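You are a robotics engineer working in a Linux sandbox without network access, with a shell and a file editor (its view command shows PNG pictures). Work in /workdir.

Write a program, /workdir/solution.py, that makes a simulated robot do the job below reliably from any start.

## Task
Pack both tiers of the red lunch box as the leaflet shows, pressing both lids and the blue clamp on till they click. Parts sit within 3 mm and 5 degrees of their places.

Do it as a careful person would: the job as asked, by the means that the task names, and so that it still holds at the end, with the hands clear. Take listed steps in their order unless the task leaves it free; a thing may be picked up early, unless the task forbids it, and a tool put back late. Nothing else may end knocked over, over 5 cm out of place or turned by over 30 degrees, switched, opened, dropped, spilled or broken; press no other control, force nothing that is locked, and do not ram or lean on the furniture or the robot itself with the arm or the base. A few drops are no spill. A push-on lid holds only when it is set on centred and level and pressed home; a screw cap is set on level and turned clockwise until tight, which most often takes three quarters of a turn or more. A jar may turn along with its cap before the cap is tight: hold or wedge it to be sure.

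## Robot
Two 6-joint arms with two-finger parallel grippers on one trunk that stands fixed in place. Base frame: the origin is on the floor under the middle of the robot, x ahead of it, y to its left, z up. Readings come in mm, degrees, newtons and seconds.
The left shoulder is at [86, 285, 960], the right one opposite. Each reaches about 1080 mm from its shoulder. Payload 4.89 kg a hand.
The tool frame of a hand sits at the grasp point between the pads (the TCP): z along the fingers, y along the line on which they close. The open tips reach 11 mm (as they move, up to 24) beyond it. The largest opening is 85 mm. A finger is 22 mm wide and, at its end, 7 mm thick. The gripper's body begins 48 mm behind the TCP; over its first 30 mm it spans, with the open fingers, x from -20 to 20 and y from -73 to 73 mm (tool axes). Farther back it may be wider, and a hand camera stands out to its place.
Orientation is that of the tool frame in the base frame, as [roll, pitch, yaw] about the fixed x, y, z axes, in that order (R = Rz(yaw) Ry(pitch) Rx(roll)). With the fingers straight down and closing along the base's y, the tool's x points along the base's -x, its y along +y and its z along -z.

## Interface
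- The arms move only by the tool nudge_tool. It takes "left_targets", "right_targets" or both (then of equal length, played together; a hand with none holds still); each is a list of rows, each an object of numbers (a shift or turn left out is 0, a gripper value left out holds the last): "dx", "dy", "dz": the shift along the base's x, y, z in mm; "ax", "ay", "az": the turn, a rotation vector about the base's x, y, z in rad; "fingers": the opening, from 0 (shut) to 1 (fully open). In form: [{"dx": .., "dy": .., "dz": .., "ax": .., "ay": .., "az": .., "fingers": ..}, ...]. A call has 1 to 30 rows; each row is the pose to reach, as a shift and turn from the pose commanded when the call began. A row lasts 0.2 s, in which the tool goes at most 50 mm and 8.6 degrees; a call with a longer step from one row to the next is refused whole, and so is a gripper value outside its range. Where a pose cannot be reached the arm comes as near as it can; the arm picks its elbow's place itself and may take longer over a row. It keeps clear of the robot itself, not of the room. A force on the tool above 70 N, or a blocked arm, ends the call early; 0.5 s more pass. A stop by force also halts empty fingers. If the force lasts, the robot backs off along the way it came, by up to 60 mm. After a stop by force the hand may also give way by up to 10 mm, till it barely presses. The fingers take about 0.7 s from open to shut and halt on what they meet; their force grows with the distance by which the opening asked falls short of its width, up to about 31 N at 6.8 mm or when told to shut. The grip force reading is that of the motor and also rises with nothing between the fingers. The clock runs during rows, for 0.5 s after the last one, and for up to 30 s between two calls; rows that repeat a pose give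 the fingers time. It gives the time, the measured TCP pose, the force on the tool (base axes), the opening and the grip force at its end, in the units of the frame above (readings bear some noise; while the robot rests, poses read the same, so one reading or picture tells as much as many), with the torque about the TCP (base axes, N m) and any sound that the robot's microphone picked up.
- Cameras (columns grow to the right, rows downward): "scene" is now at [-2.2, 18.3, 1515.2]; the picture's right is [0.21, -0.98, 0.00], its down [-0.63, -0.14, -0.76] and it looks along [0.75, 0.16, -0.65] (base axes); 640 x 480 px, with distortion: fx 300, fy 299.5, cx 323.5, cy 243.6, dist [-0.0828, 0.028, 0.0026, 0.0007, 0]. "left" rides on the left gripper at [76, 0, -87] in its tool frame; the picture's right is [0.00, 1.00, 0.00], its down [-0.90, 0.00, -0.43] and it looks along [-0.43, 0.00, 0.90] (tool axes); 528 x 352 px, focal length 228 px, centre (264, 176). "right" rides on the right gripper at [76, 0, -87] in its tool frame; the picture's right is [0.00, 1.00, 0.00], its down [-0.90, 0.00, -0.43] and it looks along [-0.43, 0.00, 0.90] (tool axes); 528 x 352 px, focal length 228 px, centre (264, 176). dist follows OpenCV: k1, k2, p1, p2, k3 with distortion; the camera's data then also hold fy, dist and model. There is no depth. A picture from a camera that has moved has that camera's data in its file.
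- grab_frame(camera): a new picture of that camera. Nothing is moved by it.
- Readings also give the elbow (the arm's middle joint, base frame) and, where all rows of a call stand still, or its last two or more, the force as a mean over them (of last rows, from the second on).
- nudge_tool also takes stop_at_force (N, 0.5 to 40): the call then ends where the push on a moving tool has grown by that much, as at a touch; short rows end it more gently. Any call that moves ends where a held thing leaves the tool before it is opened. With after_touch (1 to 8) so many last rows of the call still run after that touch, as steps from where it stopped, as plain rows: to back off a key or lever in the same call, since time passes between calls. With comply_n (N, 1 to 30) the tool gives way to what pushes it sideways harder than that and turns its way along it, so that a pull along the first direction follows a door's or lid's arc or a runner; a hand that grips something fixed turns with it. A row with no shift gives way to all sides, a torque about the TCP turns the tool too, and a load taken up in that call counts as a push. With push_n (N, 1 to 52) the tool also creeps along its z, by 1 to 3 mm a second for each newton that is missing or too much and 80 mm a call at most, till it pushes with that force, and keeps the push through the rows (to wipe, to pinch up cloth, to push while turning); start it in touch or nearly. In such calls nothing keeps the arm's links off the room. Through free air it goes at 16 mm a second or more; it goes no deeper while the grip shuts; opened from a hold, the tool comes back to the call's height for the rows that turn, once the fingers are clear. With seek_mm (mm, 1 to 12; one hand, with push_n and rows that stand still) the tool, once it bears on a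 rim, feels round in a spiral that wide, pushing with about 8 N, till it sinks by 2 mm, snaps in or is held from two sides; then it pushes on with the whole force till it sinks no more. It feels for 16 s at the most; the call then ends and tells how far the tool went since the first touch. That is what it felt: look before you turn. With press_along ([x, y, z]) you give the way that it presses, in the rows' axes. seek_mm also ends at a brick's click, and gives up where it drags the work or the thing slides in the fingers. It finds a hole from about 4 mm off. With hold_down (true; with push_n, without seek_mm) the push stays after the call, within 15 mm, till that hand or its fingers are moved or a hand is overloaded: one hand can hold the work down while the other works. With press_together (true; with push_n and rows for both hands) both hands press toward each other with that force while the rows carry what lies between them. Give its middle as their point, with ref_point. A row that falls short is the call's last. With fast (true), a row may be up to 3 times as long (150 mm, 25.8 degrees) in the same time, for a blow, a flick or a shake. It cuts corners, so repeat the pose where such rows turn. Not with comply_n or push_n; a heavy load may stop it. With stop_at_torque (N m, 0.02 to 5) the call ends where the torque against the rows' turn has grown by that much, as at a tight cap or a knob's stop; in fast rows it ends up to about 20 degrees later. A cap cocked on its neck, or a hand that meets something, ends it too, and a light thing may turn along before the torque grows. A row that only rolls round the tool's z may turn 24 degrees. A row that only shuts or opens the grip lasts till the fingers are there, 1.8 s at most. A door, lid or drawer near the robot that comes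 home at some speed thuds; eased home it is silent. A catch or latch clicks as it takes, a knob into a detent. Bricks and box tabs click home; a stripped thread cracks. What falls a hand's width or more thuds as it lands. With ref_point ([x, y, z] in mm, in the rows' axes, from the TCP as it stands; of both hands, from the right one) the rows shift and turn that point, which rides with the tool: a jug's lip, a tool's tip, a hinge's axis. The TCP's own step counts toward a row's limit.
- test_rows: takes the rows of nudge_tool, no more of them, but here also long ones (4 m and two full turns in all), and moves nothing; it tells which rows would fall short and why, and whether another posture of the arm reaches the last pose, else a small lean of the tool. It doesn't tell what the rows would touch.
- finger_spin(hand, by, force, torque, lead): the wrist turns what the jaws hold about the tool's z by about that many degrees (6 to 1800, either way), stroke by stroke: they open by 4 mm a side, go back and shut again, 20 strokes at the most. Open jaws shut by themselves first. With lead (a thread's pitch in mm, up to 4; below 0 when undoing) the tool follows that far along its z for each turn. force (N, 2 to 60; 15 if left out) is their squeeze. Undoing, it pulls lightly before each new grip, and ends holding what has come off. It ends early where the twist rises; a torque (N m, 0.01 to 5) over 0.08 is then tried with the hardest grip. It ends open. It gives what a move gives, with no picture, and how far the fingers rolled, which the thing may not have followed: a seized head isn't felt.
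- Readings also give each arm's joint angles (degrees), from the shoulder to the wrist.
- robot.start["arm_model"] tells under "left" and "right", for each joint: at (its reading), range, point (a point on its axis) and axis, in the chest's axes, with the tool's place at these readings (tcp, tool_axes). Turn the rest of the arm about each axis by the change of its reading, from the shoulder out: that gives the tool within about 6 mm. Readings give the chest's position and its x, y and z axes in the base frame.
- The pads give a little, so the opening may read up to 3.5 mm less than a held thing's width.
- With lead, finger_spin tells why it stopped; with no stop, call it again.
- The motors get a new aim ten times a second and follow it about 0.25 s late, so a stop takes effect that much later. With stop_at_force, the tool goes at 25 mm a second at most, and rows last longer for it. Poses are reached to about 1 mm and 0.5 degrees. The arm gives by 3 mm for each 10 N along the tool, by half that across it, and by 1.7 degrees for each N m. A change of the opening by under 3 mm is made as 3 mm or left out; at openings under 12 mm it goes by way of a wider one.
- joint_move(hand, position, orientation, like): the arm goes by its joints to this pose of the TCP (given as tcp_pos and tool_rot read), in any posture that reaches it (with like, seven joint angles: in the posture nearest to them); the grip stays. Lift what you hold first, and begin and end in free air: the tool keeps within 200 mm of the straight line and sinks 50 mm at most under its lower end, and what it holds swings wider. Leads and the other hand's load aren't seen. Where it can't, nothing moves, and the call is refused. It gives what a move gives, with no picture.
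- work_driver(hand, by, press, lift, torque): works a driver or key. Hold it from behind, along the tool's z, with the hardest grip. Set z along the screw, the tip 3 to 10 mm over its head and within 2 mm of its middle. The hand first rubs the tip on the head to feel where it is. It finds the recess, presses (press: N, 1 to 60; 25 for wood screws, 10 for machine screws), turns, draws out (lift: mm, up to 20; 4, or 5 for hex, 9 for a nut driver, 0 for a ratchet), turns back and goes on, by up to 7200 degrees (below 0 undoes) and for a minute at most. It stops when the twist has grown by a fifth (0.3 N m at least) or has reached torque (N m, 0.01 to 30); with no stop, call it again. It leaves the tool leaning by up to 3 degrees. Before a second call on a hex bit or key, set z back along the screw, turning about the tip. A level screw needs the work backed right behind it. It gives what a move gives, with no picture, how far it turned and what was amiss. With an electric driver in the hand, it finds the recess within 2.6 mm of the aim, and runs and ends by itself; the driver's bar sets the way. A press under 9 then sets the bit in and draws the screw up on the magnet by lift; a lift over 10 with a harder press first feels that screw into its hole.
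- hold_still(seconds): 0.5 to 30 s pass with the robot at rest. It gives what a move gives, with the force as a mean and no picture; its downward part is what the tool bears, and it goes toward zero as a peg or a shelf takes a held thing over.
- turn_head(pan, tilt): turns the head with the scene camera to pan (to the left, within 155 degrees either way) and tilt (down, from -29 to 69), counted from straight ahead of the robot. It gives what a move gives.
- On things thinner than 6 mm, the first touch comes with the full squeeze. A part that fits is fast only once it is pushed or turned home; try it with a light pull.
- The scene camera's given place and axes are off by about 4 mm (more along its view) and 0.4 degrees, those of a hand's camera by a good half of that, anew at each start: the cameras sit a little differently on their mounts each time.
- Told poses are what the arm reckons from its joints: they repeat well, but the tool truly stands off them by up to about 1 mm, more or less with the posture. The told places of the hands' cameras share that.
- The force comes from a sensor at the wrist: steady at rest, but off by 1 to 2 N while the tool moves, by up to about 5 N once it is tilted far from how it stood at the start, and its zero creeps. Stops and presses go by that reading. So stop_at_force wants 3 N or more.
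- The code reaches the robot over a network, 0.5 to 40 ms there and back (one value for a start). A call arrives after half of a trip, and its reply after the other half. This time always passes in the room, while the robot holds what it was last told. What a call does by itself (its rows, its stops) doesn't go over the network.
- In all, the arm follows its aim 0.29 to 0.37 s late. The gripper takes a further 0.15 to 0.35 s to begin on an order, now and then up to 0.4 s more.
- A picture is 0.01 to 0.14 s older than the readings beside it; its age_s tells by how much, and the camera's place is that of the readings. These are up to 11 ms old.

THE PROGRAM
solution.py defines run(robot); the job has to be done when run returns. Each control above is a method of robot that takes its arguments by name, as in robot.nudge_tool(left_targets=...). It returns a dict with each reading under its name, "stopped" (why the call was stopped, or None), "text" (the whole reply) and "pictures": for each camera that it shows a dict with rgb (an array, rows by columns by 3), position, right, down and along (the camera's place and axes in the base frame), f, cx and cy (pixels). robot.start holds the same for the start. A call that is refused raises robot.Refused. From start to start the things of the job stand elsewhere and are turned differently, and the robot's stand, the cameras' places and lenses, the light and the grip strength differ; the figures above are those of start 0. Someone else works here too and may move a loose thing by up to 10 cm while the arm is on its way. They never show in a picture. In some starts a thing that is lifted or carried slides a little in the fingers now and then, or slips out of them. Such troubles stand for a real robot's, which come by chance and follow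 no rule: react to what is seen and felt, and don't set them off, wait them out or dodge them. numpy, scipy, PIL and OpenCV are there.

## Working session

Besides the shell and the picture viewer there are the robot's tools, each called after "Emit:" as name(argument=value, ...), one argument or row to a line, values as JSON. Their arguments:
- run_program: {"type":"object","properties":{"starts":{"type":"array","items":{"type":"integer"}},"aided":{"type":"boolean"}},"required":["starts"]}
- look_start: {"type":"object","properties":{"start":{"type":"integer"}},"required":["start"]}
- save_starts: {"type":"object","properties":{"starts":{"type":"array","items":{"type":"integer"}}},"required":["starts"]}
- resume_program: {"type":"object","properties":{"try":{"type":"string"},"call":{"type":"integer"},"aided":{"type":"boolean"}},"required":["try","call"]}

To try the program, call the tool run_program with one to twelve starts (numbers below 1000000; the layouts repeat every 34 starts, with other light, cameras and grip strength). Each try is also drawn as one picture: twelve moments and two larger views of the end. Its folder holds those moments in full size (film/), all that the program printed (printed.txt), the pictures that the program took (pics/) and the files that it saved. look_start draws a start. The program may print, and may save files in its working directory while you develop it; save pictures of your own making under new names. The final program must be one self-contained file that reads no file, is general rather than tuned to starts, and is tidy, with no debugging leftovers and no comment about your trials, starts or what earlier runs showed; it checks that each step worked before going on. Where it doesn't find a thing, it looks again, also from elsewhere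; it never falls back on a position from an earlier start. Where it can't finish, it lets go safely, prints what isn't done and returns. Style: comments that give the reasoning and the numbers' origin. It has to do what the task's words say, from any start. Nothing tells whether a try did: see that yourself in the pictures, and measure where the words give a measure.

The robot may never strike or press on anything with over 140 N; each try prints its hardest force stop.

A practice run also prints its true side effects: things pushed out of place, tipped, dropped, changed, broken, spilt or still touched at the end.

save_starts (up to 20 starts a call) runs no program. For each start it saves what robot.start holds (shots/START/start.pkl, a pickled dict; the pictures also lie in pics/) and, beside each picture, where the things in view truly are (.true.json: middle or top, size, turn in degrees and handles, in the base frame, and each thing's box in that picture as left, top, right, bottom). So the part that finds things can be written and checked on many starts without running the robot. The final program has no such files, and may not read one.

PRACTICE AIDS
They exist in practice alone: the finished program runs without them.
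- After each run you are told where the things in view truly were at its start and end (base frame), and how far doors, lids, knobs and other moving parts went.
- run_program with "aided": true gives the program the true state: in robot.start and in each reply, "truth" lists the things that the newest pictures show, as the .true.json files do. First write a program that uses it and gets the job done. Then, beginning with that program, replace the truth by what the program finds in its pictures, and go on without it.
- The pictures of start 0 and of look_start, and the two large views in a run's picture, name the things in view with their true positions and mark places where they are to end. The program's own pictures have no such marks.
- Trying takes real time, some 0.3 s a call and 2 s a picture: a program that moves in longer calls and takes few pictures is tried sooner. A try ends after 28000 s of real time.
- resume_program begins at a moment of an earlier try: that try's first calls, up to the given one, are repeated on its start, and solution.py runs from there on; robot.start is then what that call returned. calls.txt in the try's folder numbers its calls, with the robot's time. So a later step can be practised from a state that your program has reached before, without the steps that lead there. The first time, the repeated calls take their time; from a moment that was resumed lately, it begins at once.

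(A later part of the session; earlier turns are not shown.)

```bash
cd /workdir; cat src/c_vision.py
```

```text
# -------------------------------------------------------------------- vision

class Camera:
    """What is learned about one hand camera during the job."""

    # How far the told mount may be off: turn (degrees), shift (mm), zoom (%).
    DOUBT = np.array([0.3, 0.3, 0.3, 2.5, 2.5, 4, 0.3])

    def __init__(self, picture, tool):
        axes = np.array([picture[key] for key in ('right', 'down', 'along')], float).T
        self.mount = inverse(tool) @ pose(picture['position'], axes)
        self.size = np.array(picture['rgb'].shape[1::-1])
        self.focal, self.centre = picture['f'], np.array([picture['cx'], picture['cy']]) - 0.5
        self.error = np.zeros(7)
        self.balance = np.ones(3, np.float32)


class View:
    """One picture, with the fingers masked out.  The camera's place is worked out from
    the tool's, so that what it measures shares the small errors of its own arm."""

    def __init__(self, rgb, camera, tool, opening):
        self.rgb, self.camera, self.tool = rgb, camera, tool
        self.size, self.centre = camera.size, camera.centre
        self.maps = {}
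        self.update()
        self.free = self.finger_mask(opening)

    def update(self):
        """Takes over the camera's present calibration."""
        told, error = self.tool @ self.camera.mount, self.camera.error
        self.axes = turn(error[:3]) @ told[:3, :3].T
        self.eye = moved(told, error[3:6])
        self.focal = self.camera.focal * (1 + error[6] / 100)

    def project(self, points):
        local = (points - self.eye) @ self.axes.T
        return local[..., :2] / np.maximum(local[..., 2:], 1) * self.focal + self.centre

    def paint(self, canvas, points, value):
        if ((points - self.eye) @ self.axes[2]).max() > 1:
            pixels = np.clip(self.project(points), -3e4, 3e4).round().astype(np.int32)
            cv2.fillConvexPoly(canvas, cv2.convexHull(pixels), value)

    def finger_mask(self, opening):
        fingers = np.zeros(self.size[::-1], np.uint8)
        for x0, x1, y0, y1, z0, z1 in hand_blocks(opening)[:7]:
            for side in (-1, 1):
                self.paint(fingers, moved(self.tool, block((x0, x1), (side * y0, side * y1), (z0, z1))), 1)
        # The border also covers the mount's error of a few mm.
        free = 1 - cv2.dilate(fingers, np.ones((11, 11)))
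        free[:2] = free[-2:] = free[:, :2] = free[:, -2:] = 0
        return free

    def ignoring(self, thing):
        """A copy in which a part in the hand is masked out too."""
        cover, other = np.zeros_like(self.free), copy.copy(self)
        for points in thing.shape.outline:
            self.paint(cover, moved(thing.pose, points), 1)
        other.free = self.free * (1 - cv2.dilate(cover, disc(15)))
        self.level = other.level        # a white part must not pass for the table
        return other

    def read(self, image, pixels):
        """The image's values at these pixels, 0 outside it."""
        flat = pixels.reshape(-1, 2).astype(np.float32)
        padded = np.vstack([flat, np.zeros((-len(flat) % 512 or 512, 2), np.float32)])
        values = cv2.remap(image, padded.reshape(-1, 512, 2), None, cv2.INTER_LINEAR)
        return values.reshape(len(padded), -1)[:len(flat)].reshape(pixels.shape[:-1] + image.shape[2:])

    def greys(self):
        """Places and colours of the roughly neutral pixels where the table may be."""
        pixels = self.project(block(np.arange(580, 1000, 5), np.arange(-560, 680, 5), [TABLE]))
        pixels = pixels[self.read(self.free, pixels) > 0]
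        colours = self.read(self.rgb, pixels).astype(float)
        grey = (np.ptp(colours, axis=1) < 0.22 * colours.max(1)) & (colours.mean(1) > 60)
        return pixels[grey], colours[grey]

    def level(self):
        """The table's brightness, as a smooth function over the picture: the exposure
        changes from picture to picture, and the lamps light the table unevenly."""
        def terms(pixels):
            u, v = np.moveaxis((pixels - self.centre) / self.centre, -1, 0)
            return np.stack([np.ones_like(u), u, v, u * u, u * v, v * v], -1)

        pixels, colours = self.greys()
        usual = 125.0
        known, brightness = terms(pixels), np.log(colours.mean(1) / usual)
        model = np.r_[np.median(np.r_[brightness, np.zeros(40)]), np.zeros(5)]
        for scale in (0.2, 0.1, 0.1, 0.07):
            weighted = known.T / (1 + ((brightness - known @ model) / scale) ** 2) ** 2
            model = np.linalg.solve(weighted @ known + 12 * np.eye(6), weighted @ brightness)
        everywhere = terms(np.indices(self.size).T) @ model
        return usual * np.exp(np.clip(everywhere, -0.45, 0.4)).astype(np.float32)[..., None]

    def balanced(self):
        return self.rgb / (self.camera.balance * self.level)

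    def contrast(self):
        """Brightness, red-green and yellow-blue.  Brightness counts less, since
        shadows have edges too; the root evens out dark and bright regions."""
        r, g, b = np.sqrt(self.balanced() + 0.1).transpose(2, 0, 1) * 260
        return np.dstack([(r + g + b) / 4.5, r - g, (r + g) / 2 - b])

    def colour(self, name):
        """How much each pixel looks like this colour, 0 to 255."""
        if name not in self.maps:
            self.maps[name] = (255 * cv2.GaussianBlur(self.classify(name).astype(np.float32), (0, 0), 0.8)
                               ).astype(np.uint8)
        return self.maps[name]

    def classify(self, name):
        smooth = cv2.GaussianBlur(self.balanced(), (0, 0), 0.7)
        hue, saturation, value = cv2.split(cv2.cvtColor(smooth, cv2.COLOR_RGB2HSV))
        hue = (hue + 60) % 360 - 60

        def within(colour):
            return np.logical_and.reduce([(low <= channel) & (channel <= high) for channel, (low, high)
                                          in zip((hue, saturation, value), COLOURS[colour])])

        def closed(mask, size):
            return cv2.morphologyEx(mask.astype(np.uint8), cv2.MORPH_CLOSE, disc(size))

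        if name in COLOURS:
            return within(name)
        if name == 'rice':
            return closed(within('white') | within('black'), 5)
        if name == 'salad':
            return closed(within('green'), 21)
        # Toast has the board's colour, but a redder crust with pale seeds on it.
        blue = smooth[..., 2]
        seeds = within('wood') & (blue - cv2.morphologyEx(blue, cv2.MORPH_OPEN, disc(7)) > 0.09)
        crust = (26 < hue) & (hue < 33.8) & (saturation > 0.47) & (saturation < 0.75) & (value > 0.8)
        crust = closed(seeds | crust, 7)
        return crust if name == 'crust' else np.maximum(crust, within('wood'))


def disc(size):
    return cv2.getStructuringElement(cv2.MORPH_ELLIPSE, (size, size))


def hidden(points, eye, things):
    """Which of the points some thing hides from the eye."""
    result = np.zeros(len(points), bool)
    if not len(points):
        return result
    points = points + 3 * unit(eye - points)     # what a thing rests on does not hide it
    middle = points.mean(0)
    spread = np.linalg.norm(points - middle, axis=1).max()
    for thing in things:
        along = np.clip((thing.middle - eye) @ (middle - eye) / length(middle - eye) ** 2, 0, 1)
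        if length(eye + along * (middle - eye) - thing.middle) > thing.shape.radius + spread:
            continue
        local = inverse(thing.pose)
        planes = np.vstack(thing.shape.planes)
        starts = np.cumsum([0] + [len(p) for p in thing.shape.planes[:-1]])
        # The solids are shrunk a little so that they do not hide their own surface.
        at_eye = planes[:, :3] @ moved(local, eye) + planes[:, 3] + 0.4
        at_point = moved(local, points) @ planes[:, :3].T + planes[:, 3] + 0.4
        slope = at_eye - at_point
        crossing = at_eye / np.where(np.abs(slope) < 1e-9, 1e-9, slope)
        enter = np.maximum.reduceat(np.where(slope >= 0, crossing, 0), starts, axis=1)
        leave = np.minimum.reduceat(np.where(slope < 0, crossing, 1), starts, axis=1)
        result |= (enter < leave).any(1)
    return result


def seen_edges(thing, view, others):
    """The thing's edge samples that show in the view: places, pixels, the edges'
    normals in the picture (outward on the outline), spacing, and which are outline."""
    edges, axes = thing.shape.edges, thing.pose[:3, :3]
    sight = unit(moved(inverse(thing.pose), view.eye) - edges[:, :3])
    facing = np.stack([(sight * edges[:, k:k + 3]).sum(1) for k in (6, 9)])
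    outline = facing[0] * facing[1] < 0
    keep = outline | ((facing.min(0) > 0.15) & (edges[:, 12] > 0))
    edges, outline = edges[keep], outline[keep]
    points = moved(thing.pose, edges[:, :3])
    pixels = view.project(points)
    keep = view.read(view.free, pixels) > 0
    keep[keep] = ~hidden(points[keep], view.eye, others + [thing] * (len(thing.shape.planes) > 1))
    edges, outline, points, pixels = edges[keep], outline[keep], points[keep], pixels[keep]
    along = view.project(points + edges[:, 3:6] @ axes.T) - pixels
    normals = unit(along)[:, ::-1] * (1, -1)
    outward = view.project(points + (edges[:, 6:9] + edges[:, 9:12]) @ axes.T) - pixels
    normals *= np.where((normals * outward).sum(1) < 0, -1, 1)[:, None]
    return points, pixels, normals, np.linalg.norm(along, axis=1), outline


def match_edges(view, colour, pixels, normals, outline, reach):
    """For each sample, how far along its normal the picture's edge is, and how clear."""
    step = 0.5 if reach < 4 else 1.0
    offsets = np.arange(-reach - 1, reach + 1.01, step)
    across = pixels[:, None] + offsets[:, None] * normals[:, None]
    aside = (normals[:, ::-1] * (1, -1))[:, None]
    profile = view.read(view.contrast, np.stack([across - aside, across, across + aside])).mean(0)
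    strength = np.linalg.norm(profile[:, 2:] - profile[:, :-2], axis=2) / (2 * step)
    if reach > 2:
        # From afar, the right edge is the one where the thing's colour ends.
        mask = view.read(view.colour(colour), across) / 255
        strength = np.minimum(strength, 15 + strength / 4)
        strength += 50 * np.maximum(mask[:, :-2] - mask[:, 2:], 0) * outline[:, None] / (2 * step)
    offsets = offsets[1:-1]
    peak = (strength[:, 1:-1] >= strength[:, :-2]) & (strength[:, 1:-1] >= strength[:, 2:])
    best = np.argmax((strength * np.exp(-(offsets / reach) ** 2))[:, 1:-1] * peak, axis=1)
    rows = np.arange(len(pixels))
    before, at, after = (strength[rows, best + k] for k in range(3))
    found = peak[rows, best]
    refined = offsets[best + 1] + found * step * (before - after) / np.minimum(2 * (before - 2 * at + after), -1e-6)
    return refined, found * np.clip((at - 2) / 8, 0, 1)


def leeway(shift, twist, axes=np.eye(3)):
    """Information matrix of a pose that may be off by so many mm and degrees along
    and about the axes."""
    matrix = np.zeros((6, 6))
    for k, doubt in ((0, shift), (3, twist)):
        matrix[k:k + 3, k:k + 3] = axes @ np.diag(np.ones(3) / np.square(doubt)) @ axes.T
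    return matrix


LOOSE = leeway(20, 20)
RESTING = leeway((30, 30, 0.03), (0.02, 0.02, 30))


def fit(things, views, priors, others=(), reaches=(7, 5, 3, 2, 1.5), camera=None):
    """Moves the things until their edges lie on those in the views, searching ever
    more narrowly (reaches, in pixels).  Each prior holds a thing near where it was.
    If the views' camera is given, its errors are found along with the poses."""
    starts = [thing.pose for thing in things]
    size = 6 * len(things) + 7
    lens = np.arange(size - 7, size)
    for reach in reaches:
        information, pull, groups = np.zeros((size, size)), np.zeros(size), []
        for i, (thing, start, prior) in enumerate(zip(things, starts, priors)):
            own = np.arange(6 * i, 6 * i + 6)
            information[np.ix_(own, own)] = prior + LOOSE
            pull[own] = prior @ np.r_[start[:3, 3] - thing.middle, turn_vector(start[:3, :3] @ thing.pose[:3, :3].T)]
            rest = [other for other in (*others, *things) if other is not thing]
            for view in views:
                points, pixels, normals, spacing, outline = seen_edges(thing, view, rest)
                if len(points) < 6:
                    continue
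                miss, clear = match_edges(view, thing.shape.colour, pixels, normals, outline, reach)
                local = (points - view.eye) @ view.axes.T
                gain = np.c_[normals, -(normals * local[:, :2]).sum(1) / local[:, 2]] * view.focal / local[:, 2:]
                world = gain @ view.axes
                slopes, columns = [world, np.radians(np.cross(points - thing.middle, world))], own
                if camera:
                    slopes += [np.radians(np.cross(local, gain)), -gain,
                               (normals * (pixels - view.centre)).sum(1, keepdims=True) / 100]
                    columns = np.r_[own, lens]
                groups.append((columns, np.hstack(slopes), miss, clear * np.minimum(spacing, 1.5)))
        information[lens, lens] = Camera.DOUBT ** -2.0
        pull[lens] = -camera.error * Camera.DOUBT ** -2.0 if camera else 0
        change = np.zeros(size)
        for scale in (reach / 2, reach / 3, reach / 4):
            matrix, vector = information.copy(), pull.copy()
            for columns, slopes, miss, weight in groups:
                robust = weight / (1 + ((miss - slopes @ change[columns]) / scale) ** 2) / max(scale, 1) ** 2
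                matrix[np.ix_(columns, columns)] += slopes.T @ (slopes * robust[:, None])
                vector[columns] += slopes.T @ (miss * robust)
            change = np.linalg.solve(matrix, vector)
        for i, thing in enumerate(things):
            step = change[6 * i:6 * i + 6]
            thing.pose = pose(thing.middle + step[:3], turn(step[3:]) @ thing.pose[:3, :3])
        if camera:
            camera.error = camera.error + change[lens]
            for view in views:
                view.update()


def seen_skin(thing, view, others, samples):
    """The skin samples' pixels, and which of them face the view and are not hidden."""
    points = moved(thing.pose, samples[:, :3])
    pixels = view.project(points)
    facing = (unit(view.eye - points) * (samples[:, 3:] @ thing.pose[:3, :3].T)).sum(1)
    keep = (facing > 0.3) & (view.read(view.free, pixels) > 0)
    keep[keep] = ~hidden(points[keep], view.eye, list(others) + [thing] * (len(thing.shape.planes) > 1))
    return pixels, keep


def in_view(thing, views, others):
    """Whether enough of the thing should show in one of the views to judge it by."""
    facing = [max((unit(view.eye - thing.middle) @ thing.pose[:3, :3] @ thing.shape.sparse[:, 3:].T > 0.3).sum(), 1)
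              for view in views]
    return any(length(view.eye - thing.middle) < 400
               and seen_skin(thing, view, others, thing.shape.sparse)[1].sum() > 0.5 * count
               for view, count in zip(views, facing))


def edge_support(thing, view, others):
    """For the thing's edge samples in the view: how well each is borne out (0 to 1),
    its length in pixels, and the level direction across it."""
    _, pixels, normals, spacing, outline = seen_edges(thing, view, list(others))
    if len(pixels) < 6:
        return np.empty((0, 4))
    miss, clear = match_edges(view, thing.shape.colour, pixels, normals, outline, 2)
    return np.c_[np.sqrt(clear) / (1 + (miss / 0.8) ** 2), spacing, unit(normals @ view.axes[:2, :2])]


def support(thing, views, others):
    """How well the views bear out the thing's pose, 0 to 1: the share of its edges
    that are there, times a factor for its colour."""
    edges, colours = np.vstack([edge_support(thing, view, others) for view in views]), [np.full(1, 0.5)]
    for view in views:
        pixels, seen = seen_skin(thing, view, others, thing.shape.sparse)
        colours.append(view.read(view.colour(thing.shape.colour), pixels[seen]) / 255)
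    share = edges[:, 0] @ edges[:, 1] / (edges[:, 1].sum() + 5)
    return share * min(1.0, 0.2 + 1.4 * np.concatenate(colours).mean())


def weakest_support(thing, views, others):
    """The share of its edges that are there, in the direction in which that is least: a box that
    is shifted along its length still fits on two sides.  The hand's shadow does not spoil this."""
    edges = np.vstack([edge_support(thing, view, others) for view in views])
    ways = thing.pose[:2, :2] if thing.tilt < 45 else np.eye(2)
    weights = edges[:, 1:2] * (edges[:, 2:] @ ways) ** 4
    return float(((edges[:, 0] @ weights + 10) / (weights.sum(0) + 20)).min())


def seeds(thing, views, others):
    """How much the upper face of a roll or toast looks strewn with sesame, which is black
    on the rolls and white on the toast.  A face that is not seen gets 1.3: more than
    a bare one, less than a strewn one."""
    roll = thing.shape is ROLL
    usual = 0.15 if roll else 0.1       # half the seeds' contrast
    xs = np.r_[-19:-11:0.8, 12:20:0.8] if roll else np.arange(-21, 21.1, 0.8)
    points = moved(thing.pose, block(xs, np.arange(-6.4, 6.5, 0.8), thing.shape.half[2:]))
    total, weight = 0.065, 0.05
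    for view in views:
        facing = unit(view.eye - thing.middle) @ thing.pose[:3, 2]
        pixels = view.project(points)
        seen = (view.read(view.free, pixels) > 0) & ~hidden(points, view.eye, others)
        if facing > 0.25 and seen.any():
            scale = view.focal / length(view.eye - thing.middle)
            blue = view.rgb[..., 2].astype(np.float32)
            specks = cv2.morphologyEx(blue, cv2.MORPH_BLACKHAT if roll else cv2.MORPH_TOPHAT, disc(int(4 * scale + 2) | 1))
            contrast = np.percentile(view.read(specks, pixels[seen]), 90) / np.median(view.read(view.rgb[..., 0], pixels[seen]))
            share = (facing * scale) ** 2 * seen.mean()
            total, weight = total + share * contrast / usual, weight + share
    return total / weight


def crowned(thing, views, others, tops):
    """How well each of these directions suits as a floret's top, -1 to 1: the stem is
    yellowish (red over blue by a fifth of the table's brightness) and the crown is not."""
    around, crown = unit(thing.shape.skin[:, :3]), 0
    points = thing.middle + 10 * around
    for view in views:
        facing, pixels = around @ unit(view.eye - thing.middle), view.project(points)
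        seen = (facing > 0.45) & (view.read(view.free, pixels) > 0) & ~hidden(points, view.eye, others)
        red, _, blue = view.read(view.balanced(), pixels).T
        crown = crown + np.clip((0.1 - red + blue) / 0.04, -1, 1) * seen * facing
    return np.clip(5 * tops @ around.T + 1, -1, 1) @ crown / (np.abs(crown).sum() + 1)
```

```bash
cd /workdir; cat src/d_table.py
```

```text
# -------------------------------------------------------- what is on the table

CELL = 4.0              # of the maps of the table
MAP = block(np.arange(460, 1100, CELL), np.arange(-800, 840, CELL), [0]).reshape(160, -1, 3)
STOCK = ((BOX, 1), (LID, 1), (TIER, 1), (INNER_LID, 1), (CLAMP, 1), (DIVIDER, 1), (SALAD, 1), (STEW, 1),
         (OMELETTE, 2), (TOAST, 2), (ROLL, 3), (TOMATO, 2), (SAUSAGE, 2), (BROCCOLI, 2))
FOUND = 0.3             # the least support of a thing that is really there
TOPPLED = 62            # the tilt of a floret that lies on its side
FLORET_RESTS = np.array([np.eye(3), turn(X * 180)] + [turn(Z * a) @ turn(X * TOPPLED) for a in range(0, 360, 10)])
OUTLINED = 0.42         # the same for the weakest support of a big part


def orientations(shape, fallen):
    """The ways in which such a part may lie, coarsely; symmetric ones only once."""
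    if shape in (TOMATO, BROCCOLI):
        return [np.eye(3)]
    if shape.form == 'round':
        return [np.eye(3)] + [turn(Z * a) @ turn(X * b) for a in range(0, 360, 20) for b in (15, 30, 50, 99)]
    if shape.form == 'long':
        rolls = [0] if shape is SAUSAGE else range(0, 180, 15)
        leans = [turn(Y * b) @ turn(X * c) for b in (-30, -15, 0, 15, 30) for c in rolls] + [turn(Y * 90)]
        return [turn(Z * a) @ lean for a in range(0, 180, 12) for lean in leans]
    leans = [np.eye(3)]
    if fallen:
        leans += [turn(axis * b) for axis in (X, Y) for b in (-25, -12, 12, 25)]
        leans += [turn(axis * b) for axis in (X, Y) for b in (-90, 90)] + [turn(X * 180)]
    return [turn(Z * a) @ lean for a in range(0, 180, 6) for lean in leans]


def twins(shape, place):
    """The poses in which the part lies just the same."""
    return [place @ pose(axes=turn(Z * a)) for a in range(0, 360, 15 if shape.form == 'round' else 180)]


def mismatch(shape, a, b):
    """The angle between two orientations, leaving aside what looks the same."""
    if shape.form == 'round':
        return angle(a[:3, 2], b[:3, 2])
    if shape is SAUSAGE:
        return 90 - abs(90 - angle(a[:3, 0], b[:3, 0]))
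    agreement = (a[:3, :3] * b[:3, :3]).sum(0)
    flips = np.array([(1, 1, 1), (-1, -1, 1), (1, -1, -1), (-1, 1, -1)])[:4 if shape.form == 'long' else 2]
    return float(np.degrees(np.arccos(np.clip(((flips @ agreement).max() - 1) / 2, -1, 1))))


def squared(axes):
    """The nearest orientation with one of the part's own axes upright."""
    k = np.argmax(np.abs(axes[2]))
    return turn_onto(axes[:, k] * np.sign(axes[2, k]), Z) @ axes


class Table:
    """The table and all things on it, as learned from pictures."""

    def __init__(self):
        self.edge = None        # points along the table's edge
        self.inside = None      # map: distance from that edge
        self.board = None
        self.things = []

    def of(self, shape):
        return [thing for thing in self.things if thing.shape is shape]

    def without(self, *things):
        return [thing for thing in self.things if thing not in things]

    def ground(self, points):
        """The height of the table or the board under the points."""
        return TABLE + 2 * BOARD.half[2] * (self.board.covers(points) if self.board else 0 * points[..., 0])

    def floor(self, thing, points):
        """The height at which the thing would rest at these points.  A small one may
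        have fallen into any of the box's parts, a big one onto the box."""
        if thing.packed or thing.shape is BOARD:
            return thing.level + 0 * points[..., 0]
        level, small = self.ground(points), thing.shape.radius < 60
        for other in self.things:
            if other.shape in FLOORS and (small or other.packed):
                height = FLOORS[other.shape] - other.shape.half[2] if small else other.shape.half[2]
                level = np.maximum(level, (other.middle[2] + height) * other.covers(points))
        return level

    def room(self, things):
        """A map of the distance to these things, the board's edge and the table's."""
        taken = ((self.inside == 0) | (self.board.covers(MAP, 2) & ~self.board.covers(MAP, -2))).astype(np.uint8)
        for thing in things:
            cells = ((thing.corners() - MAP[0, 0])[:, 1::-1] / CELL).round().astype(np.int32)
            cv2.fillConvexPoly(taken, cv2.convexHull(cells), 1)
        return ndimage.distance_transform_edt(1 - taken) * CELL

    def space(self, thing, place, ignored=()):
        """The space around a thing when it is in this pose."""
        others = self.without(thing, *ignored)
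        there = Thing(thing.shape, place)
        rim = max([other.corners()[:, 2].max() for other in others
                   if other.shape.form == 'flat' and other.shape is not LEAFLET and other.covers(there.middle)] + [TABLE])
        return Space(self, others, there.corners()[:, 2].min(), rim)

    # ---- searching

    def evidence(self, view, shape, others):
        """Per pixel, how much it looks like the shape and whether it counts at all:
        known things of a similar colour say nothing about what is behind them."""
        value = view.colour(shape.colour)
        alike = {shape.colour}.union(*[group for group in LOOK_ALIKES if shape.colour in group])
        label = np.full_like(value, 2)
        view.paint(label, self.edge, 0)
        for other in sorted(others, key=lambda thing: thing.corners()[:, 2].min()):
            known = other.shape is LEAFLET or other.shape.colour in alike or shape is BOARD
            for points in other.shape.outline:
                if other.shape in FLOORS:       # nor do its walls; only its opening shows anything
                    view.paint(label, moved(other.pose, points), 2)
                    points = points[points[:, 2] == points[:, 2].max()]
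                view.paint(label, moved(other.pose, points), 2 if known else int(other.shape is BOARD))
        label = cv2.dilate(label, disc(3))
        if shape is TOAST:
            value = np.where(label == 1, np.maximum(view.colour('crust'), value // 4), value)
        weight = view.free * (label < 2)
        return np.dstack([value / np.float32(255) * weight, weight]).astype(np.float32)

    @staticmethod
    def votes(points, views, images):
        """The share of views in which each point has the colour; near views count more."""
        total = 0
        for view, image in zip(views, images):
            nearness = 300 ** 2 / ((points - view.eye) ** 2).sum(-1, keepdims=True)
            total = total + view.read(image, view.project(points)) * nearness
        return total[..., 0] / (total[..., 1] + 0.15)

    def candidates(self, thing, views, images, radius):
        """Spots around the thing where there is a patch of its colour and size."""
        shape = thing.shape
        apart = np.linalg.norm(MAP[..., :2] - thing.middle[:2], axis=2)
        allowed = (self.inside > 0) & (apart < radius + shape.radius)
        points = MAP[allowed]
        points[:, 2] = self.floor(thing, points) + np.percentile(shape.skin[:, 2], 70) + shape.half[2]
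        votes = np.zeros(allowed.shape)
        votes[allowed] = self.votes(points, views, images)
        size = np.sqrt(shape.half[0] * shape.half[1]) / CELL
        inner, outer = (ndimage.gaussian_filter(votes, k * size) / (ndimage.gaussian_filter(1.0 * allowed, k * size) + 0.01)
                        for k in (0.5, 1.3))
        votes = inner - outer
        peaks = (votes == ndimage.maximum_filter(votes, int(2.2 * shape.half[:2].mean() / CELL) | 1))
        peaks &= (votes > max(0.02, 0.3 * votes.max())) & allowed
        spots = MAP[peaks][np.argsort(-votes[peaks])]
        spots[:, 2] = self.floor(thing, spots) + shape.half[2]
        return spots

    def rough_poses(self, shape, views, images, spot, fallen):
        """The poses near a spot that best keep the shape within its colour in all views."""
        cell = float(np.clip(shape.radius / 22, 1.5, 4))
        span = np.array([1.3 * shape.radius + 12] * 2 + [shape.radius + 12 if fallen else shape.half[2] + 16])
        count = (2 * span / cell).astype(int)
        grid = self.votes(np.indices(count).transpose(1, 2, 3, 0) * cell + spot - span, views, images)
        axes = np.array(orientations(shape, fallen))
        points = shape.sparse[:60 if len(axes) > 400 else 150, :3] @ axes.transpose(0, 2, 1)
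        places = np.tile(spot, (len(axes), 1))
        steps = block((-1, 0, 1), (-1, 0, 1), (-1, 0, 1) if fallen else (0,))
        for stride in (4, 4, 2, 2, 1):
            trials = places[:, None] + steps * stride * cell
            cloud = trials[:, :, None] + points[:, None]
            floor = self.ground(cloud) if fallen else spot[2] - shape.half[2]
            sunk = (floor - cloud[..., 2]).max(-1)
            lift = np.maximum(sunk, 0) if fallen else sunk
            cloud[..., 2] += lift[..., None]
            trials[..., 2] += lift
            index = np.clip(((cloud - spot + span) / cell + 0.5).astype(int), 0, count - 1)
            merit = ndimage.gaussian_filter(grid, stride / 3)[index[..., 0], index[..., 1], index[..., 2]].mean(-1)
            places, merit = trials[np.arange(len(axes)), merit.argmax(1)], merit.max(1)
            keep = np.argsort(-merit)[:max(90, 2 * len(axes) // 3)]
            axes, points, places = axes[keep], points[keep], places[keep]
        poses = []
        for candidate in sorted(map(pose, places, axes), key=lambda place: -self.overlap(shape, place, views, images)):
            if len(poses) < 5 and all(mismatch(shape, candidate, other) > 20 for other in poses):
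                poses.append(candidate)
        return poses

    @staticmethod
    def overlap(shape, place, views, images):
        """The pixels of its colour that a shape would cover, less the other ones."""
        total = 0.0
        for view, image in zip(views, images):
            cover = np.zeros(image.shape[:2], np.uint8)
            for points in shape.outline:
                view.paint(cover, moved(place, points), 1)
            x, y, wide, high = cv2.boundingRect(cover)
            window = np.s_[y:y + high, x:x + wide]
            total += image[window][cover[window] > 0].sum(0) @ (2.5, -1)
        return total

    def settled(self, thing):
        """The nearest pose in which the thing lies flat on what is under it."""
        axes = np.eye(3) if thing.shape.form == 'round' else squared(thing.pose[:3, :3])
        if thing.shape is BROCCOLI:
            axes = FLORET_RESTS[np.argmax(FLORET_RESTS[:, :, 2] @ thing.pose[:3, 2])]
        depth = (thing.shape.corners @ axes[2]).min()
        return pose(np.r_[thing.middle[:2], self.floor(thing, thing.middle) - depth], axes)

    def may_lean(self, thing, others):
        """Whether the thing is close enough to another, or to the board's edge, to lean on it."""
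        cloud = thing.cloud()
        near = [other.cloud() for other in others if other is not self.board and not other.packed
                and length(other.middle - thing.middle) < other.shape.radius + thing.shape.radius + 3]
        return (any(cKDTree(points).query(cloud)[0].min() < 3 for points in near)
                or bool((self.board.covers(cloud, 3) & ~self.board.covers(cloud, -3)).any()))

    def refine(self, thing, views, others, starts):
        """Fits the thing from each of the poses and keeps the best.  Lying flat is
        likelier than leaning, and can be measured better, so it gets a bonus: a
        large one where there is nothing to lean on."""
        def attempt(start, prior, reaches, if_flat):
            thing.pose = start
            if prior is RESTING:
                thing.pose = self.settled(thing)
            fit([thing], views, [prior], others, reaches)
            sunk = (self.ground(thing.cloud()) - thing.cloud()[:, 2]).max()
            score = support(thing, views, others)
            # Nothing here is thin enough to prop a part up by less than 3 mm.
            propped = np.abs(thing.corners() - moved(self.settled(thing), thing.shape.corners))[:, 2].max() > 3
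            bonus = 1 if propped else if_flat * (1 if prior is not RESTING or self.may_lean(thing, others) else 1.3)
            return score * bonus / (1 + max(sunk - 1.5, 0) / 8), score, thing.pose

        def best(results):
            _, thing.score, thing.pose = max(results, key=lambda result: result[0])

        top = thing.pose[:3, 2]
        best([attempt(start, leeway(6, 12), (6, 4, 3, 2, 1.5), 1.08) for start in starts])
        best([attempt(start, prior, (4, 3, 2, 1.5), bonus) for start in self.right_side_up(thing, views, others, top)
              for prior, bonus in ((leeway(4, 8), 0.7), (RESTING, 1.08))])

    def right_side_up(self, thing, views, others, top):
        """The outline does not tell which side of a food is its top.  These are its
        poses with z through the top; `top` is what was believed so far."""
        if thing.shape is TOMATO:
            return [pose(thing.middle)]
        if thing.shape is BROCCOLI:
            merit = crowned(thing, views, others, FLORET_RESTS[:, :, 2])
            return [pose(thing.middle, FLORET_RESTS[k]) for k in {0, np.argmax(merit)}]
        if thing.shape.form != 'long' and thing.shape is not DIVIDER:
            return [thing.pose]
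        if thing.shape is SAUSAGE:
            return [pose(thing.middle, turn(Z * heading(thing.pose[:3, 0])) @ turn(Y * (angle(thing.pose[:3, 0], Z) - 90)))]
        sides = [thing.pose @ pose(axes=turn(X * a)) for a in (0, 90, 180, 270)]
        if thing.packed and thing.shape is not DIVIDER:
            return [max(sides, key=lambda side: side[:3, 2] @ top)]
        if thing.shape in (OMELETTE, DIVIDER):
            # Top and bottom look alike; one that tumbled points away from where it came from.
            likely = top + Z + 0.3 * unit(thing.middle - (self.board.middle if thing.origin is None else thing.origin))
            return [max(sides[k::2], key=lambda side: side[:3, 2] @ likely) for k in range(1 + (thing.shape is OMELETTE))]
        return [max(sides, key=lambda side: seeds(Thing(thing.shape, side), views, others) + 0.05 * side[:3, 2] @ top)]

    def search(self, like, views, others, count=1, radius=1e4, fallen=False):
        """Up to `count` things like this one within a radius of it, the surest first."""
        shape, found = like.shape, []
        images = [self.evidence(view, shape, others) for view in views]
        for spot in self.candidates(like, views, images, radius)[:count + 2]:
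            best = sorted((k for k, view in enumerate(views) if view.read(view.free, view.project(spot)) > 0),
                          key=lambda k: length(views[k].eye - spot))[:6]
            if not best:
                continue
            close = [views[k] for k in best]
            starts = self.rough_poses(shape, close, [images[k] for k in best], spot, fallen or shape.form != 'flat')
            thing = copy.copy(like)
            self.refine(thing, close, others, starts + [pose(spot, like.pose[:3, :3])])
            found.append(thing)
            if sum(thing.score > 0.6 for thing in found) >= count:
                break
        kept = []
        for thing in sorted(found, key=lambda thing: -thing.score):
            if thing.score > FOUND and all(length(thing.middle - other.middle) > 1.5 * shape.half.min() + 3
                                           for other in kept + others if other.shape.form == shape.form):
                kept.append(thing)
        return kept[:count]

    # ---- keeping track

    def shift(self, thing, place):
        """Notes a thing's new pose.  What is packed goes along with the box's parts."""
        motion = place @ inverse(thing.pose)
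        for other in self.things:
            if other is thing or (other.packed and thing.packed and thing.shape in FLOORS):
                other.pose = motion @ other.pose

    def follow(self, base, views, *ignored):
        """Measures a part of the box again; returns whether it is still about where it was."""
        others, results = self.without(base, *ignored), []
        for shift in (0 * X, 10 * X, -10 * X, 10 * Y, -10 * Y, 35 * X, -35 * X):
            again = Thing(base.shape, base.pose @ pose(shift))
            fit([again], views, [RESTING], others, (9, 6, 4, 3, 2, 1.5))
            score = weakest_support(again, views, others)
            results.append((score - 0.08 * (length(again.middle - base.middle) > 3), again.pose))
            if score > 0.62:
                break
        base.score, place = max(results, key=lambda result: result[0])
        if base.score > OUTLINED:
            self.shift(base, place)
        return base.score > OUTLINED

    def locate(self, thing, views, radius):
        """Finds a thing again within a radius of where it was; returns whether it did."""
        others, again = self.without(thing), copy.copy(thing)
        shifts = (0 * X, 4 * X, -4 * X, 4 * Y, -4 * Y) if thing.packed else (0 * X,)
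        self.refine(again, views, others, [thing.pose @ pose(shift) for shift in shifts])
        again.score += 0.02
        found = self.search(thing, views, others, 1, radius, fallen=again.score < 0.45)
        best = max([again] + found, key=lambda other: other.score)
        if best.score > FOUND:
            thing.score = best.score
            self.shift(thing, max(twins(thing.shape, best.pose), key=lambda twin: twin[:3, 0] @ thing.pose[:3, 0]))
        return best.score > FOUND

    def notice(self, views, subject):
        """Checks that the other things in view are still where they were."""
        if subject.packed and subject.shape is not BOX:
            self.follow(max((thing for thing in self.without(subject) if thing.packed and thing.shape in FLOORS),
                            key=lambda thing: thing.middle[2]), views)
        for thing in self.without(subject)[2:]:
            others = self.without(thing)
            if not thing.packed and in_view(thing, views, others) and support(thing, views, others) < 0.15:
                self.locate(thing, views, 120)

    # ---- the first survey

    def patch(self, colour, views, height, allowed):
        """The largest patch of a colour on a level plane, as a rectangle on the map."""
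        images = [np.dstack([view.colour(colour) / 255 * view.free, view.free]).astype(np.float32) for view in views]
        mask = (self.votes(MAP + Z * height, views, images) > 0.55) & allowed
        labels, count = ndimage.label(ndimage.binary_opening(ndimage.binary_fill_holes(mask), disc(15)))
        if not count:
            raise Trouble(f'nothing of the colour "{colour}" is in view')
        return labels == 1 + np.argmax(np.bincount(labels.ravel())[1:])

    def find_furniture(self, views):
        """Finds the table's edges, the board and the leaflet."""
        top = np.zeros(MAP.shape[:2], np.uint8)
        bare = np.argwhere(self.patch('table', views, TABLE, True))
        cv2.fillConvexPoly(top, cv2.convexHull(bare[:, ::-1].astype(np.int32)), 1)
        self.inside = ndimage.distance_transform_edt(np.pad(top, 1))[1:-1, 1:-1] * CELL
        self.edge = MAP[self.inside == CELL] + Z * TABLE

        wood = MAP[self.patch('wood', views, TABLE + 12, self.inside > 8)]
        middle, _, yaw = cv2.minAreaRect(wood[:, :2].astype(np.float32))
        self.board = self.best_resting(BOARD, views, [pose((*middle, TABLE + 6), turn(Z * (yaw + a)))
                                                      for a in (0, 90)])

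        # The leaflet stands at the back and faces the robot: try all places there.
        white = [np.dstack([(view.colour('white') / 255 - view.colour('table') / 255) * view.free, view.free])
                 .astype(np.float32) for view in views]
        sheet = block(np.linspace(-200, 200, 17), [0], (-143, -135, -156, -164)) @ turn(X * 30)
        signs = np.tile((1, 1, -1, -1), 17)     # white above its lower edge, table below
        starts = [pose((x, y, TABLE + LEAFLET.half[2]), turn(Z * (yaw - 90)))
                  for x in range(980, 1200, 8) for y in range(-300, 301, 12) for yaw in (-8, -4, 0, 4, 8)]
        merit = self.votes(np.array([moved(start, sheet) for start in starts]), views, white) @ signs
        self.things = [self.board, self.best_resting(LEAFLET, views, [starts[np.argmax(merit)]])]

    @staticmethod
    def best_resting(shape, views, starts):
        things = [Thing(shape, start) for start in starts]
        for thing in things:
            fit([thing], views, [RESTING], reaches=(12, 8, 5, 3, 2))
            thing.score = support(thing, views, [])
        return max(things, key=lambda thing: thing.score)

    def find_stock(self, views, stock=STOCK):
        """Looks for the parts that are still missing; returns the names of those not found."""
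        missing = []
        for shape, count in stock:
            for fallen in (False, True) if shape.form == 'flat' else (True,):
                if len(self.of(shape)) < count:
                    self.things += self.search(Thing(shape, pose()), views, self.things,
                                               count - len(self.of(shape)), fallen=fallen)
            missing += [shape.name] * (count - len(self.of(shape)))
        return missing

    def face_box(self, views):
        """Turns the box's x toward the end that has the pale ribs for the divider."""
        box = self.of(BOX)[0]

        def paleness(place):
            points = moved(place, block((17.5, 34.2), (-46.5, 46.5), np.arange(-12, 13, 2)))
            colours = []
            for view in views:
                pixels = view.project(points)
                seen = (view.read(view.free, pixels) > 0) & ~hidden(points, view.eye, self.things)
                colours.append(view.read(view.rgb, pixels[seen]))
            red, green, _ = np.vstack(colours).T
            return np.mean(green / np.maximum(red, 20))

        box.pose = max(twins(BOX, box.pose), key=paleness)

    def calibrate(self, all_views):
        """Finds each camera's mounting errors from all the things in its views together."""
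        for camera in dict.fromkeys(view.camera for view in all_views):
            views = [view for view in all_views if view.camera is camera]
            things = [thing for thing in self.things if thing.shape is not LEAFLET
                      and sum(view.read(view.free, view.project(thing.middle)) for view in views) > 1]
            priors = []
            for thing in things:
                flat = self.settled(thing)
                resting = mismatch(thing.shape, flat, thing.pose) < 0.5
                thing.pose = flat if resting else thing.pose
                priors.append(RESTING if resting else leeway(4, 6))
            fit(things, views, priors, self.without(*things), (4, 3, 2, 1.5), camera)

    def take_stock(self, views):
        """Finds everything.  The big parts first serve to calibrate the cameras,
        which the search for the small ones needs."""
        self.find_furniture(views)
        self.find_stock(views, STOCK[:4])
        self.calibrate(views)
        self.things = self.things[:2]
        missing = self.find_stock(views)
        self.calibrate(views)
        return missing


# The heights of the floors over the bottoms of these parts.
FLOORS = {BOX: 4.0, INNER_LID: 2.5, TIER: 8.7, LID: 9.7}
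```

```bash
cd /workdir; cat src/e_arm.py
```

```text
# ---------------------------------------------------------------------- arms

FULL_STRETCH = 808      # upper arm and forearm are 425 and 392 long; the elbow stays a little bent
ROOMY = 18              # clearance that is enough for travelling
OPEN = 85
SNUG = 3                # how much wider than a part the fingers have to open at least
SLACK = 0.6             # least grip force on food; empty fingers read up to 0.2


def posture(sign, tools):
    """For tool poses: the arm's stretch, its last joint's angle, and points along its
    wrist and forearm.  The lengths are those of the robot's arm model."""
    shoulder = np.array([60, 420 * sign, 960])
    fingers, thumb = tools[..., :3, 2], tools[..., :3, 0]
    wrist = tools[..., :3, 3] - 242 * fingers - shoulder
    radius = np.maximum(np.hypot(wrist[..., 0], wrist[..., 1]), 135)
    swing = np.arctan2(wrist[..., 1], wrist[..., 0]) + sign * np.arcsin(134 / radius)
    aside = np.stack([-np.sin(swing), np.cos(swing), 0 * swing], -1)
    link = unit(np.cross(fingers, aside))
    joint = wrist - 100 * link
    forearm = joint + 134 * sign * aside
    roll = np.degrees(np.arctan2((thumb * np.cross(link, fingers)).sum(-1), -(thumb * link).sum(-1)))
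    links = np.stack([joint, (joint + forearm) / 2] + [forearm * share for share in (1, 0.87, 0.74)], -2)
    return np.linalg.norm(forearm, axis=-1), roll, links + shoulder


def blend(a, b, step=40, winding=0):
    """Poses from a to b, each at most a step and 7.5 degrees after the last.  The turn
    is split into a lean and a turn about the vertical, so what is level at both
    ends stays level on the way."""
    lean = turn_vector(turn_onto(b[2, :3], a[2, :3]))
    yaw = heading(b[:3, :3] @ (a[:3, :3] @ turn(lean))[0]) + winding
    shift = b[:3, 3] - a[:3, 3]
    count = int(max(length(shift) / step, (abs(yaw) + length(lean)) / 7.5)) + 1
    return [pose(a[:3, 3] + t * shift, turn(Z * yaw * t) @ a[:3, :3] @ turn(lean * t))
            for t in np.arange(1, count + 1) / count]


def block_gap(points, blocks, gap):
    """The least distance from the points to the blocks, if it is under the given gap."""
    for x0, x1, y0, y1, z0, z1 in blocks:
        x, y, z = points[:, (points[2] > z0 - gap) & (points[2] < z1 + gap)]
        apart = np.maximum.reduce([x0 - x, x - x1, y0 - y, y - y1, z0 - z, z - z1])
        gap = min(gap, apart.min(initial=gap))
    return float(gap)


@functools.lru_cache(maxsize=256)
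def hand_corners(opening):
    return np.vstack([block((x0, x1), (-y1, y1), (z0, z1)) for x0, x1, _, y1, z0, z1 in hand_blocks(opening)])


def hand_gap(tool, opening, points, gap=ROOMY):
    local = moved(inverse(tool).astype(np.float32), points).T
    local[1] = np.abs(local[1])
    return block_gap(local[:, (np.abs(local[0]) < 94 + gap) & (local[1] < 85 + gap)], hand_blocks(opening), gap)


class Space:
    """The room that the table and some things leave for an arm.  Where a part is taken
    or set down, the floor is what it rests on and the rim what it has to be lifted over."""

    def __init__(self, table, things, floor=TABLE, rim=TABLE):
        self.table, self.rim = table, rim
        self.middles = np.array([thing.middle for thing in things]).reshape(-1, 3)
        self.radii = np.array([thing.shape.radius for thing in things])
        self.clouds = []
        for thing in things:
            cloud, up = thing.cloud(), thing.shape.skin[:, 3:] @ thing.pose[2, :3]
            cloud = cloud[(up > -0.9) & (cloud[:, 2] > floor + 1) & ((up < 0.9) | (thing is not table.board))]
            self.clouds.append(cloud[np.argsort(cloud[:, 2])].astype(np.float32))

    def lift(self, bottom):
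        """How far a part with its bottom at this height goes straight up to be free."""
        return np.maximum(self.rim + 12 - bottom, 25)

    def points(self, around, radius):
        """The things' surface points near these places and not far below them."""
        apart = np.linalg.norm(self.middles[:, None] - around, axis=2).min(1) - self.radii
        lowest = around[:, 2].min() - radius
        return np.vstack([np.empty((0, 3), np.float32)]
                         + [cloud[np.searchsorted(cloud[:, 2], lowest):]
                            for cloud, near in zip(self.clouds, apart < radius + 60) if near])

    def headroom(self, points):
        return float((points[:, 2] - self.table.ground(points)).min())

    def gap(self, arm, tool, opening, enough=ROOMY):
        """The clearance of the hand and the arm from the things, up to what is enough."""
        corners = moved(tool, hand_corners(opening))
        links = posture(arm.sign, tool)[2]
        thick = 62      # the wrist's housings reach this far from their axes
        gap = min(enough, self.headroom(links) - thick) if self.headroom(corners) > -0.5 else -9
        if gap > 0:
            near = self.points(links, thick + gap)
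            gap = min([gap] + [np.linalg.norm(near - link, axis=1).min(initial=1e3) - thick for link in links])
        return hand_gap(tool, opening, self.points(corners, gap), gap) if gap > 0 else gap

    def shaft(self, arm, tool, opening, enough=12):
        """The clearance at a pose and on the way straight up from it."""
        for height in (0, 14, 30):
            enough = self.gap(arm, shifted(tool, Z * height), opening, enough) if enough > 0 else enough
        return enough

    def widest(self, arm, tool, width):
        """The opening that leaves the fingers as much room outside as toward the part."""
        return max((width + 2 * play for play in (1.5, 2, 3, 4, 5, 6.5, 8)), key=lambda opening: min(
            (opening - width) / 2, self.shaft(arm, tool, opening) + (opening - width) / 8))

    def load_gap(self, shape, place, enough=ROOMY):
        """The clearance of a part's bounding block."""
        corners = moved(place, shape.corners)
        local = moved(inverse(place), self.points(corners, enough)).T
        return block_gap(local, [np.c_[-shape.half, shape.half].ravel()], min(enough, self.headroom(corners)))


class Arm:
    """One arm with its gripper and camera, and the part that it holds."""

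    def __init__(self, robot, side, table):
        self.robot, self.side, self.table = robot, side, table
        self.sign = 1 if side == 'left' else -1
        self.load = self.hold = self.grip = None    # the held part, its pose in the tool frame, the grip
        self.clicked = False
        self.bias = 0.0                             # added to its heights; found by touching the table
        self.read(robot.start)
        self.aim = self.tool
        self.camera = Camera(robot.start['pictures'][side], self.tool)
        self.parking = pose((450, 560 * self.sign, 1050), turn(Y * 180))

    def read(self, reply):
        def value(name):
            return np.array(reply[f'{self.side}_{name}'], float)

        self.tool = pose(value('tcp_pos') + Z * self.bias,
                         Rotation.from_euler('xyz', value('tool_rot'), degrees=True).as_matrix())
        self.force, self.torque = value('contact_force'), 1000 * value('ft_torque')
        self.opening, self.squeeze = float(value('width')), float(value('grasp_force'))
        self.clicked |= any(sound in str(reply.get('heard')) for sound in ('snap', 'click'))
        if self.load:
            self.load.pose = self.tool @ self.hold

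    def sense(self, count=4):
        """Force, torque (N mm) and grip force at rest, as means that even out their noise."""
        readings = []
        for _ in range(count):
            self.read(self.robot.hold_still(seconds=0.5))
            readings.append((self.force, self.torque, self.squeeze))
        return [np.mean(values, 0) for values in zip(*readings)]

    def space(self):
        return Space(self.table, self.table.without(self.load))

    def strain(self, tools):
        """A cost for leaning and for nearing the arm's limits; infinite beyond them."""
        stretch, roll, _ = posture(self.sign, tools)
        lean = np.degrees(np.arccos(np.clip(-tools[..., 2, 2], -1, 1)))
        cost = (lean / 20) ** 2 + np.maximum(stretch - 780, 0) / 20 + np.maximum(np.abs(roll) - 120, 0) / 40
        return np.where((stretch < FULL_STRETCH) & (np.abs(roll) < 165) & (lean < 63), cost, np.inf)

    # ---- moving

    def nudge(self, poses, opening, **options):
        """One call of the robot's tool; returns why it was stopped, if it was."""
        rows = []
        for target in poses + poses[-1:]:
            values = np.r_[target[:3, 3] - self.aim[:3, 3],
                           np.radians(turn_vector(target[:3, :3] @ self.aim[:3, :3].T))]
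            rows.append(dict(zip(('dx', 'dy', 'dz', 'ax', 'ay', 'az'), values.tolist())))
            if opening is not None:
                rows[-1]['fingers'] = float(np.clip((opening - 0.4) / OPEN, 0, 1))
        try:
            reply = self.robot.nudge_tool(**{f'{self.side}_targets': rows}, **options)
        except self.robot.Refused as refusal:
            raise Mishap(f'a move was refused ({refusal})') from refusal
        self.read(reply)
        return reply['stopped'] or ''

    def play(self, poses, opening=None, pressing=False, **options):
        """Goes through the poses and comes to rest; returns whether a touch ended it early.
        Unless the tool is pressing, the next move counts from where it is measured."""
        target, alarms = poses[-1], 0
        while poses:
            batch, poses = poses[:20], poses[20:]       # 20 rows stay under half a turn
            stopped = self.nudge(batch, opening, **options)
            self.aim = batch[-1] if pressing and not stopped else self.tool
            if ('force' in stopped and 'stop_at_force' in options) or (stopped and opening is not None):
                return True
            if 'left the tool' in stopped and alarms < 4 and self.load and self.feels_load():
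                # The pads only lost touch for a moment: go on from here.
                alarms += 1
                here = int(np.argmin([np.linalg.norm((tool - self.aim)[:3] * (300, 300, 300, 1)) for tool in batch]))
                poses = blend(self.aim, batch[here]) + batch[here + 1:] + poses
            elif stopped:
                raise Mishap(f'the {self.side} arm was {stopped}')
        if not pressing and length(self.tool[:3, 3] - target[:3, 3]) > 6:
            raise Mishap(f'the {self.side} arm fell short')
        return False

    def go(self, target, step=25, **options):
        """Moves straight, so many mm in a row."""
        return self.play(blend(self.aim, target, step), **options)

    def rise(self, height):
        self.play(self.within_reach(blend(self.aim, shifted(self.aim, Z * height), 15)))

    def set_fingers(self, opening, rows=3):
        """The call is repeated if it ends early, as it does when the pads lose touch for a moment."""
        if abs(opening - self.opening) > 1:
            for _ in range(6):
                if not self.play([self.aim] * rows, opening):
                    break

    def close_on(self, grip):
        """Grips a part; returns whether the fingers hold it.  They follow an order only to half a
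        millimetre, which is much for a gentle grip, so a slack one is taken anew, a bit tighter."""
        if not grip.ask:
            self.set_fingers(0)
            return abs(self.opening - grip.width) < 1.6
        for tighter in (0, 0.2, 0.5, 0.9, 1.4):
            self.set_fingers(grip.ask - tighter, 10)
            if self.sense()[2] > SLACK:
                return True
            self.set_fingers(grip.width + SNUG)
        return False

    def feels_load(self):
        return self.sense()[2] > SLACK / 2 if self.grip.ask else self.opening > self.grip.width / 2

    def within_reach(self, poses):
        """The poses, drawn in toward the shoulder where they are too far."""
        poses = np.array(poses)
        for _ in range(4):
            stretch, _, links = posture(self.sign, poses)
            inward = unit((links[:, -1] - links[:, -2]) * (1, 1, 0))
            poses[:, :3, 3] += inward * np.maximum(stretch - FULL_STRETCH, 0)[:, None]
        return list(poses)

    def clearance(self, space, tool):
        opening = round(self.opening)
        gap = min(space.gap(self, tool, opening), space.headroom(moved(tool, hand_corners(opening))))
        return min(gap, space.load_gap(self.load.shape, tool @ self.hold)) if self.load else gap

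    def clear_above(self, tool):
        """The lowest pose over this one that is within reach and has room all round."""
        space = self.space()
        poses = self.within_reach([shifted(tool, Z * height) for height in range(0, 200, 10)])
        return next((tool for tool in poses if self.clearance(space, tool) >= ROOMY), poses[-1])

    def travel(self, target):
        """Goes up, across and down, as low as there is room, turning the way that
        the wrist's last joint allows."""
        space, start = self.space(), self.aim
        tight = min(self.clearance(space, start), self.clearance(space, target), 8) - 1
        for level in np.arange(min(start[2, 3], target[2, 3]), 1200, 25):
            ends = [shifted(end, Z * max(level - end[2, 3], 0)) for end in (start, target)]
            for winding in (0, -360, 360):
                across = self.within_reach(ends[:1] + blend(*ends, 40, winding))
                roll = posture(self.sign, np.array(across))[1]
                if np.abs(np.diff(roll)).max() > 90 or np.abs(roll).max() > 173:
                    continue
                up, down = (self.within_reach(blend(*pair)) for pair in ((start, ends[0]), (ends[1], target)))
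                if (all(self.clearance(space, tool) >= ROOMY for tool in across)
                        and all(self.clearance(space, tool) > tight for tool in up + down)):
                    self.play(up + across + down)
                    return
        raise Mishap(f'the {self.side} arm has no free way')

    def park(self):
        if length(self.tool[:3, 3] - self.parking[:3, 3]) > 10:
            self.travel(self.parking)

    # ---- looking

    def look(self):
        """A picture from where the hand is."""
        rgb = self.robot.grab_frame(camera=self.side)['pictures'][self.side]['rgb']
        return View(rgb, self.camera, self.tool, self.opening)

    def viewpoint(self, eye, course, slant, ray=Z):
        """The tool pose in which a ray of the camera starts at the eye, and runs with this
        heading at this angle from straight down."""
        ray = self.camera.mount[:3, :3] @ ray
        axes = turn(Z * course) @ turn(Y * (180 - slant)) @ turn_onto(ray, Z)
        return pose(eye - axes @ self.camera.mount[:3, 3], axes)

    def viewpoints(self, thing, count, distance):
        """Tool poses from which much of the thing shows, from different sides."""
        space, others = self.space(), self.table.without(thing)
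        rays = unit(np.array([(0, -0.18, 1), (0, 0.1, 1)]))     # over the fingers or between them
        options = []
        for course, slant, ray in itertools.product(range(0, 360, 30), (22, 34, 46), rays):
            sight = turn(Z * course) @ turn(Y * -slant) @ -Z
            tool = self.viewpoint(thing.middle - distance * sight, course, slant, ray)
            strain = float(self.strain(tool))
            if strain < 9 and self.clearance(space, tool) >= ROOMY:
                seen = seen_skin(thing, View(None, self.camera, tool, self.opening), others, thing.shape.sparse)[1]
                options.append((tool, sight, seen, strain, float(posture(self.sign, tool)[1])))
        chosen, roll = [], posture(self.sign, self.tool)[1]

        def worth(option):
            _, sight, seen, strain, its_roll = option
            new = seen & ~np.any([other[2] for other in chosen] + [~seen], axis=0)
            apart = min([1.0] + [angle(sight, other[1]) / 50 for other in chosen])
            return (new.sum() + seen.sum() * apart) / (1 + strain / 20 + abs(its_roll - roll) / 1500)

        while options and len(chosen) < count:
            chosen.append(options.pop(int(np.argmax([worth(option) for option in options]))))
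        return [option[0] for option in sorted(chosen, key=lambda option: abs(option[4] - roll))]

    def look_at(self, thing, count=2, farther=0):
        """Pictures of the thing from several sides, from where it fills a fifth or more of their height."""
        self.set_fingers(OPEN)
        views = []
        for extra in (0, 50, 100):
            for tool in self.viewpoints(thing, count - len(views), 150 + thing.shape.radius + farther + extra):
                self.travel(tool)
                views.append(self.look())
            if len(views) == count:
                break
        return views
```

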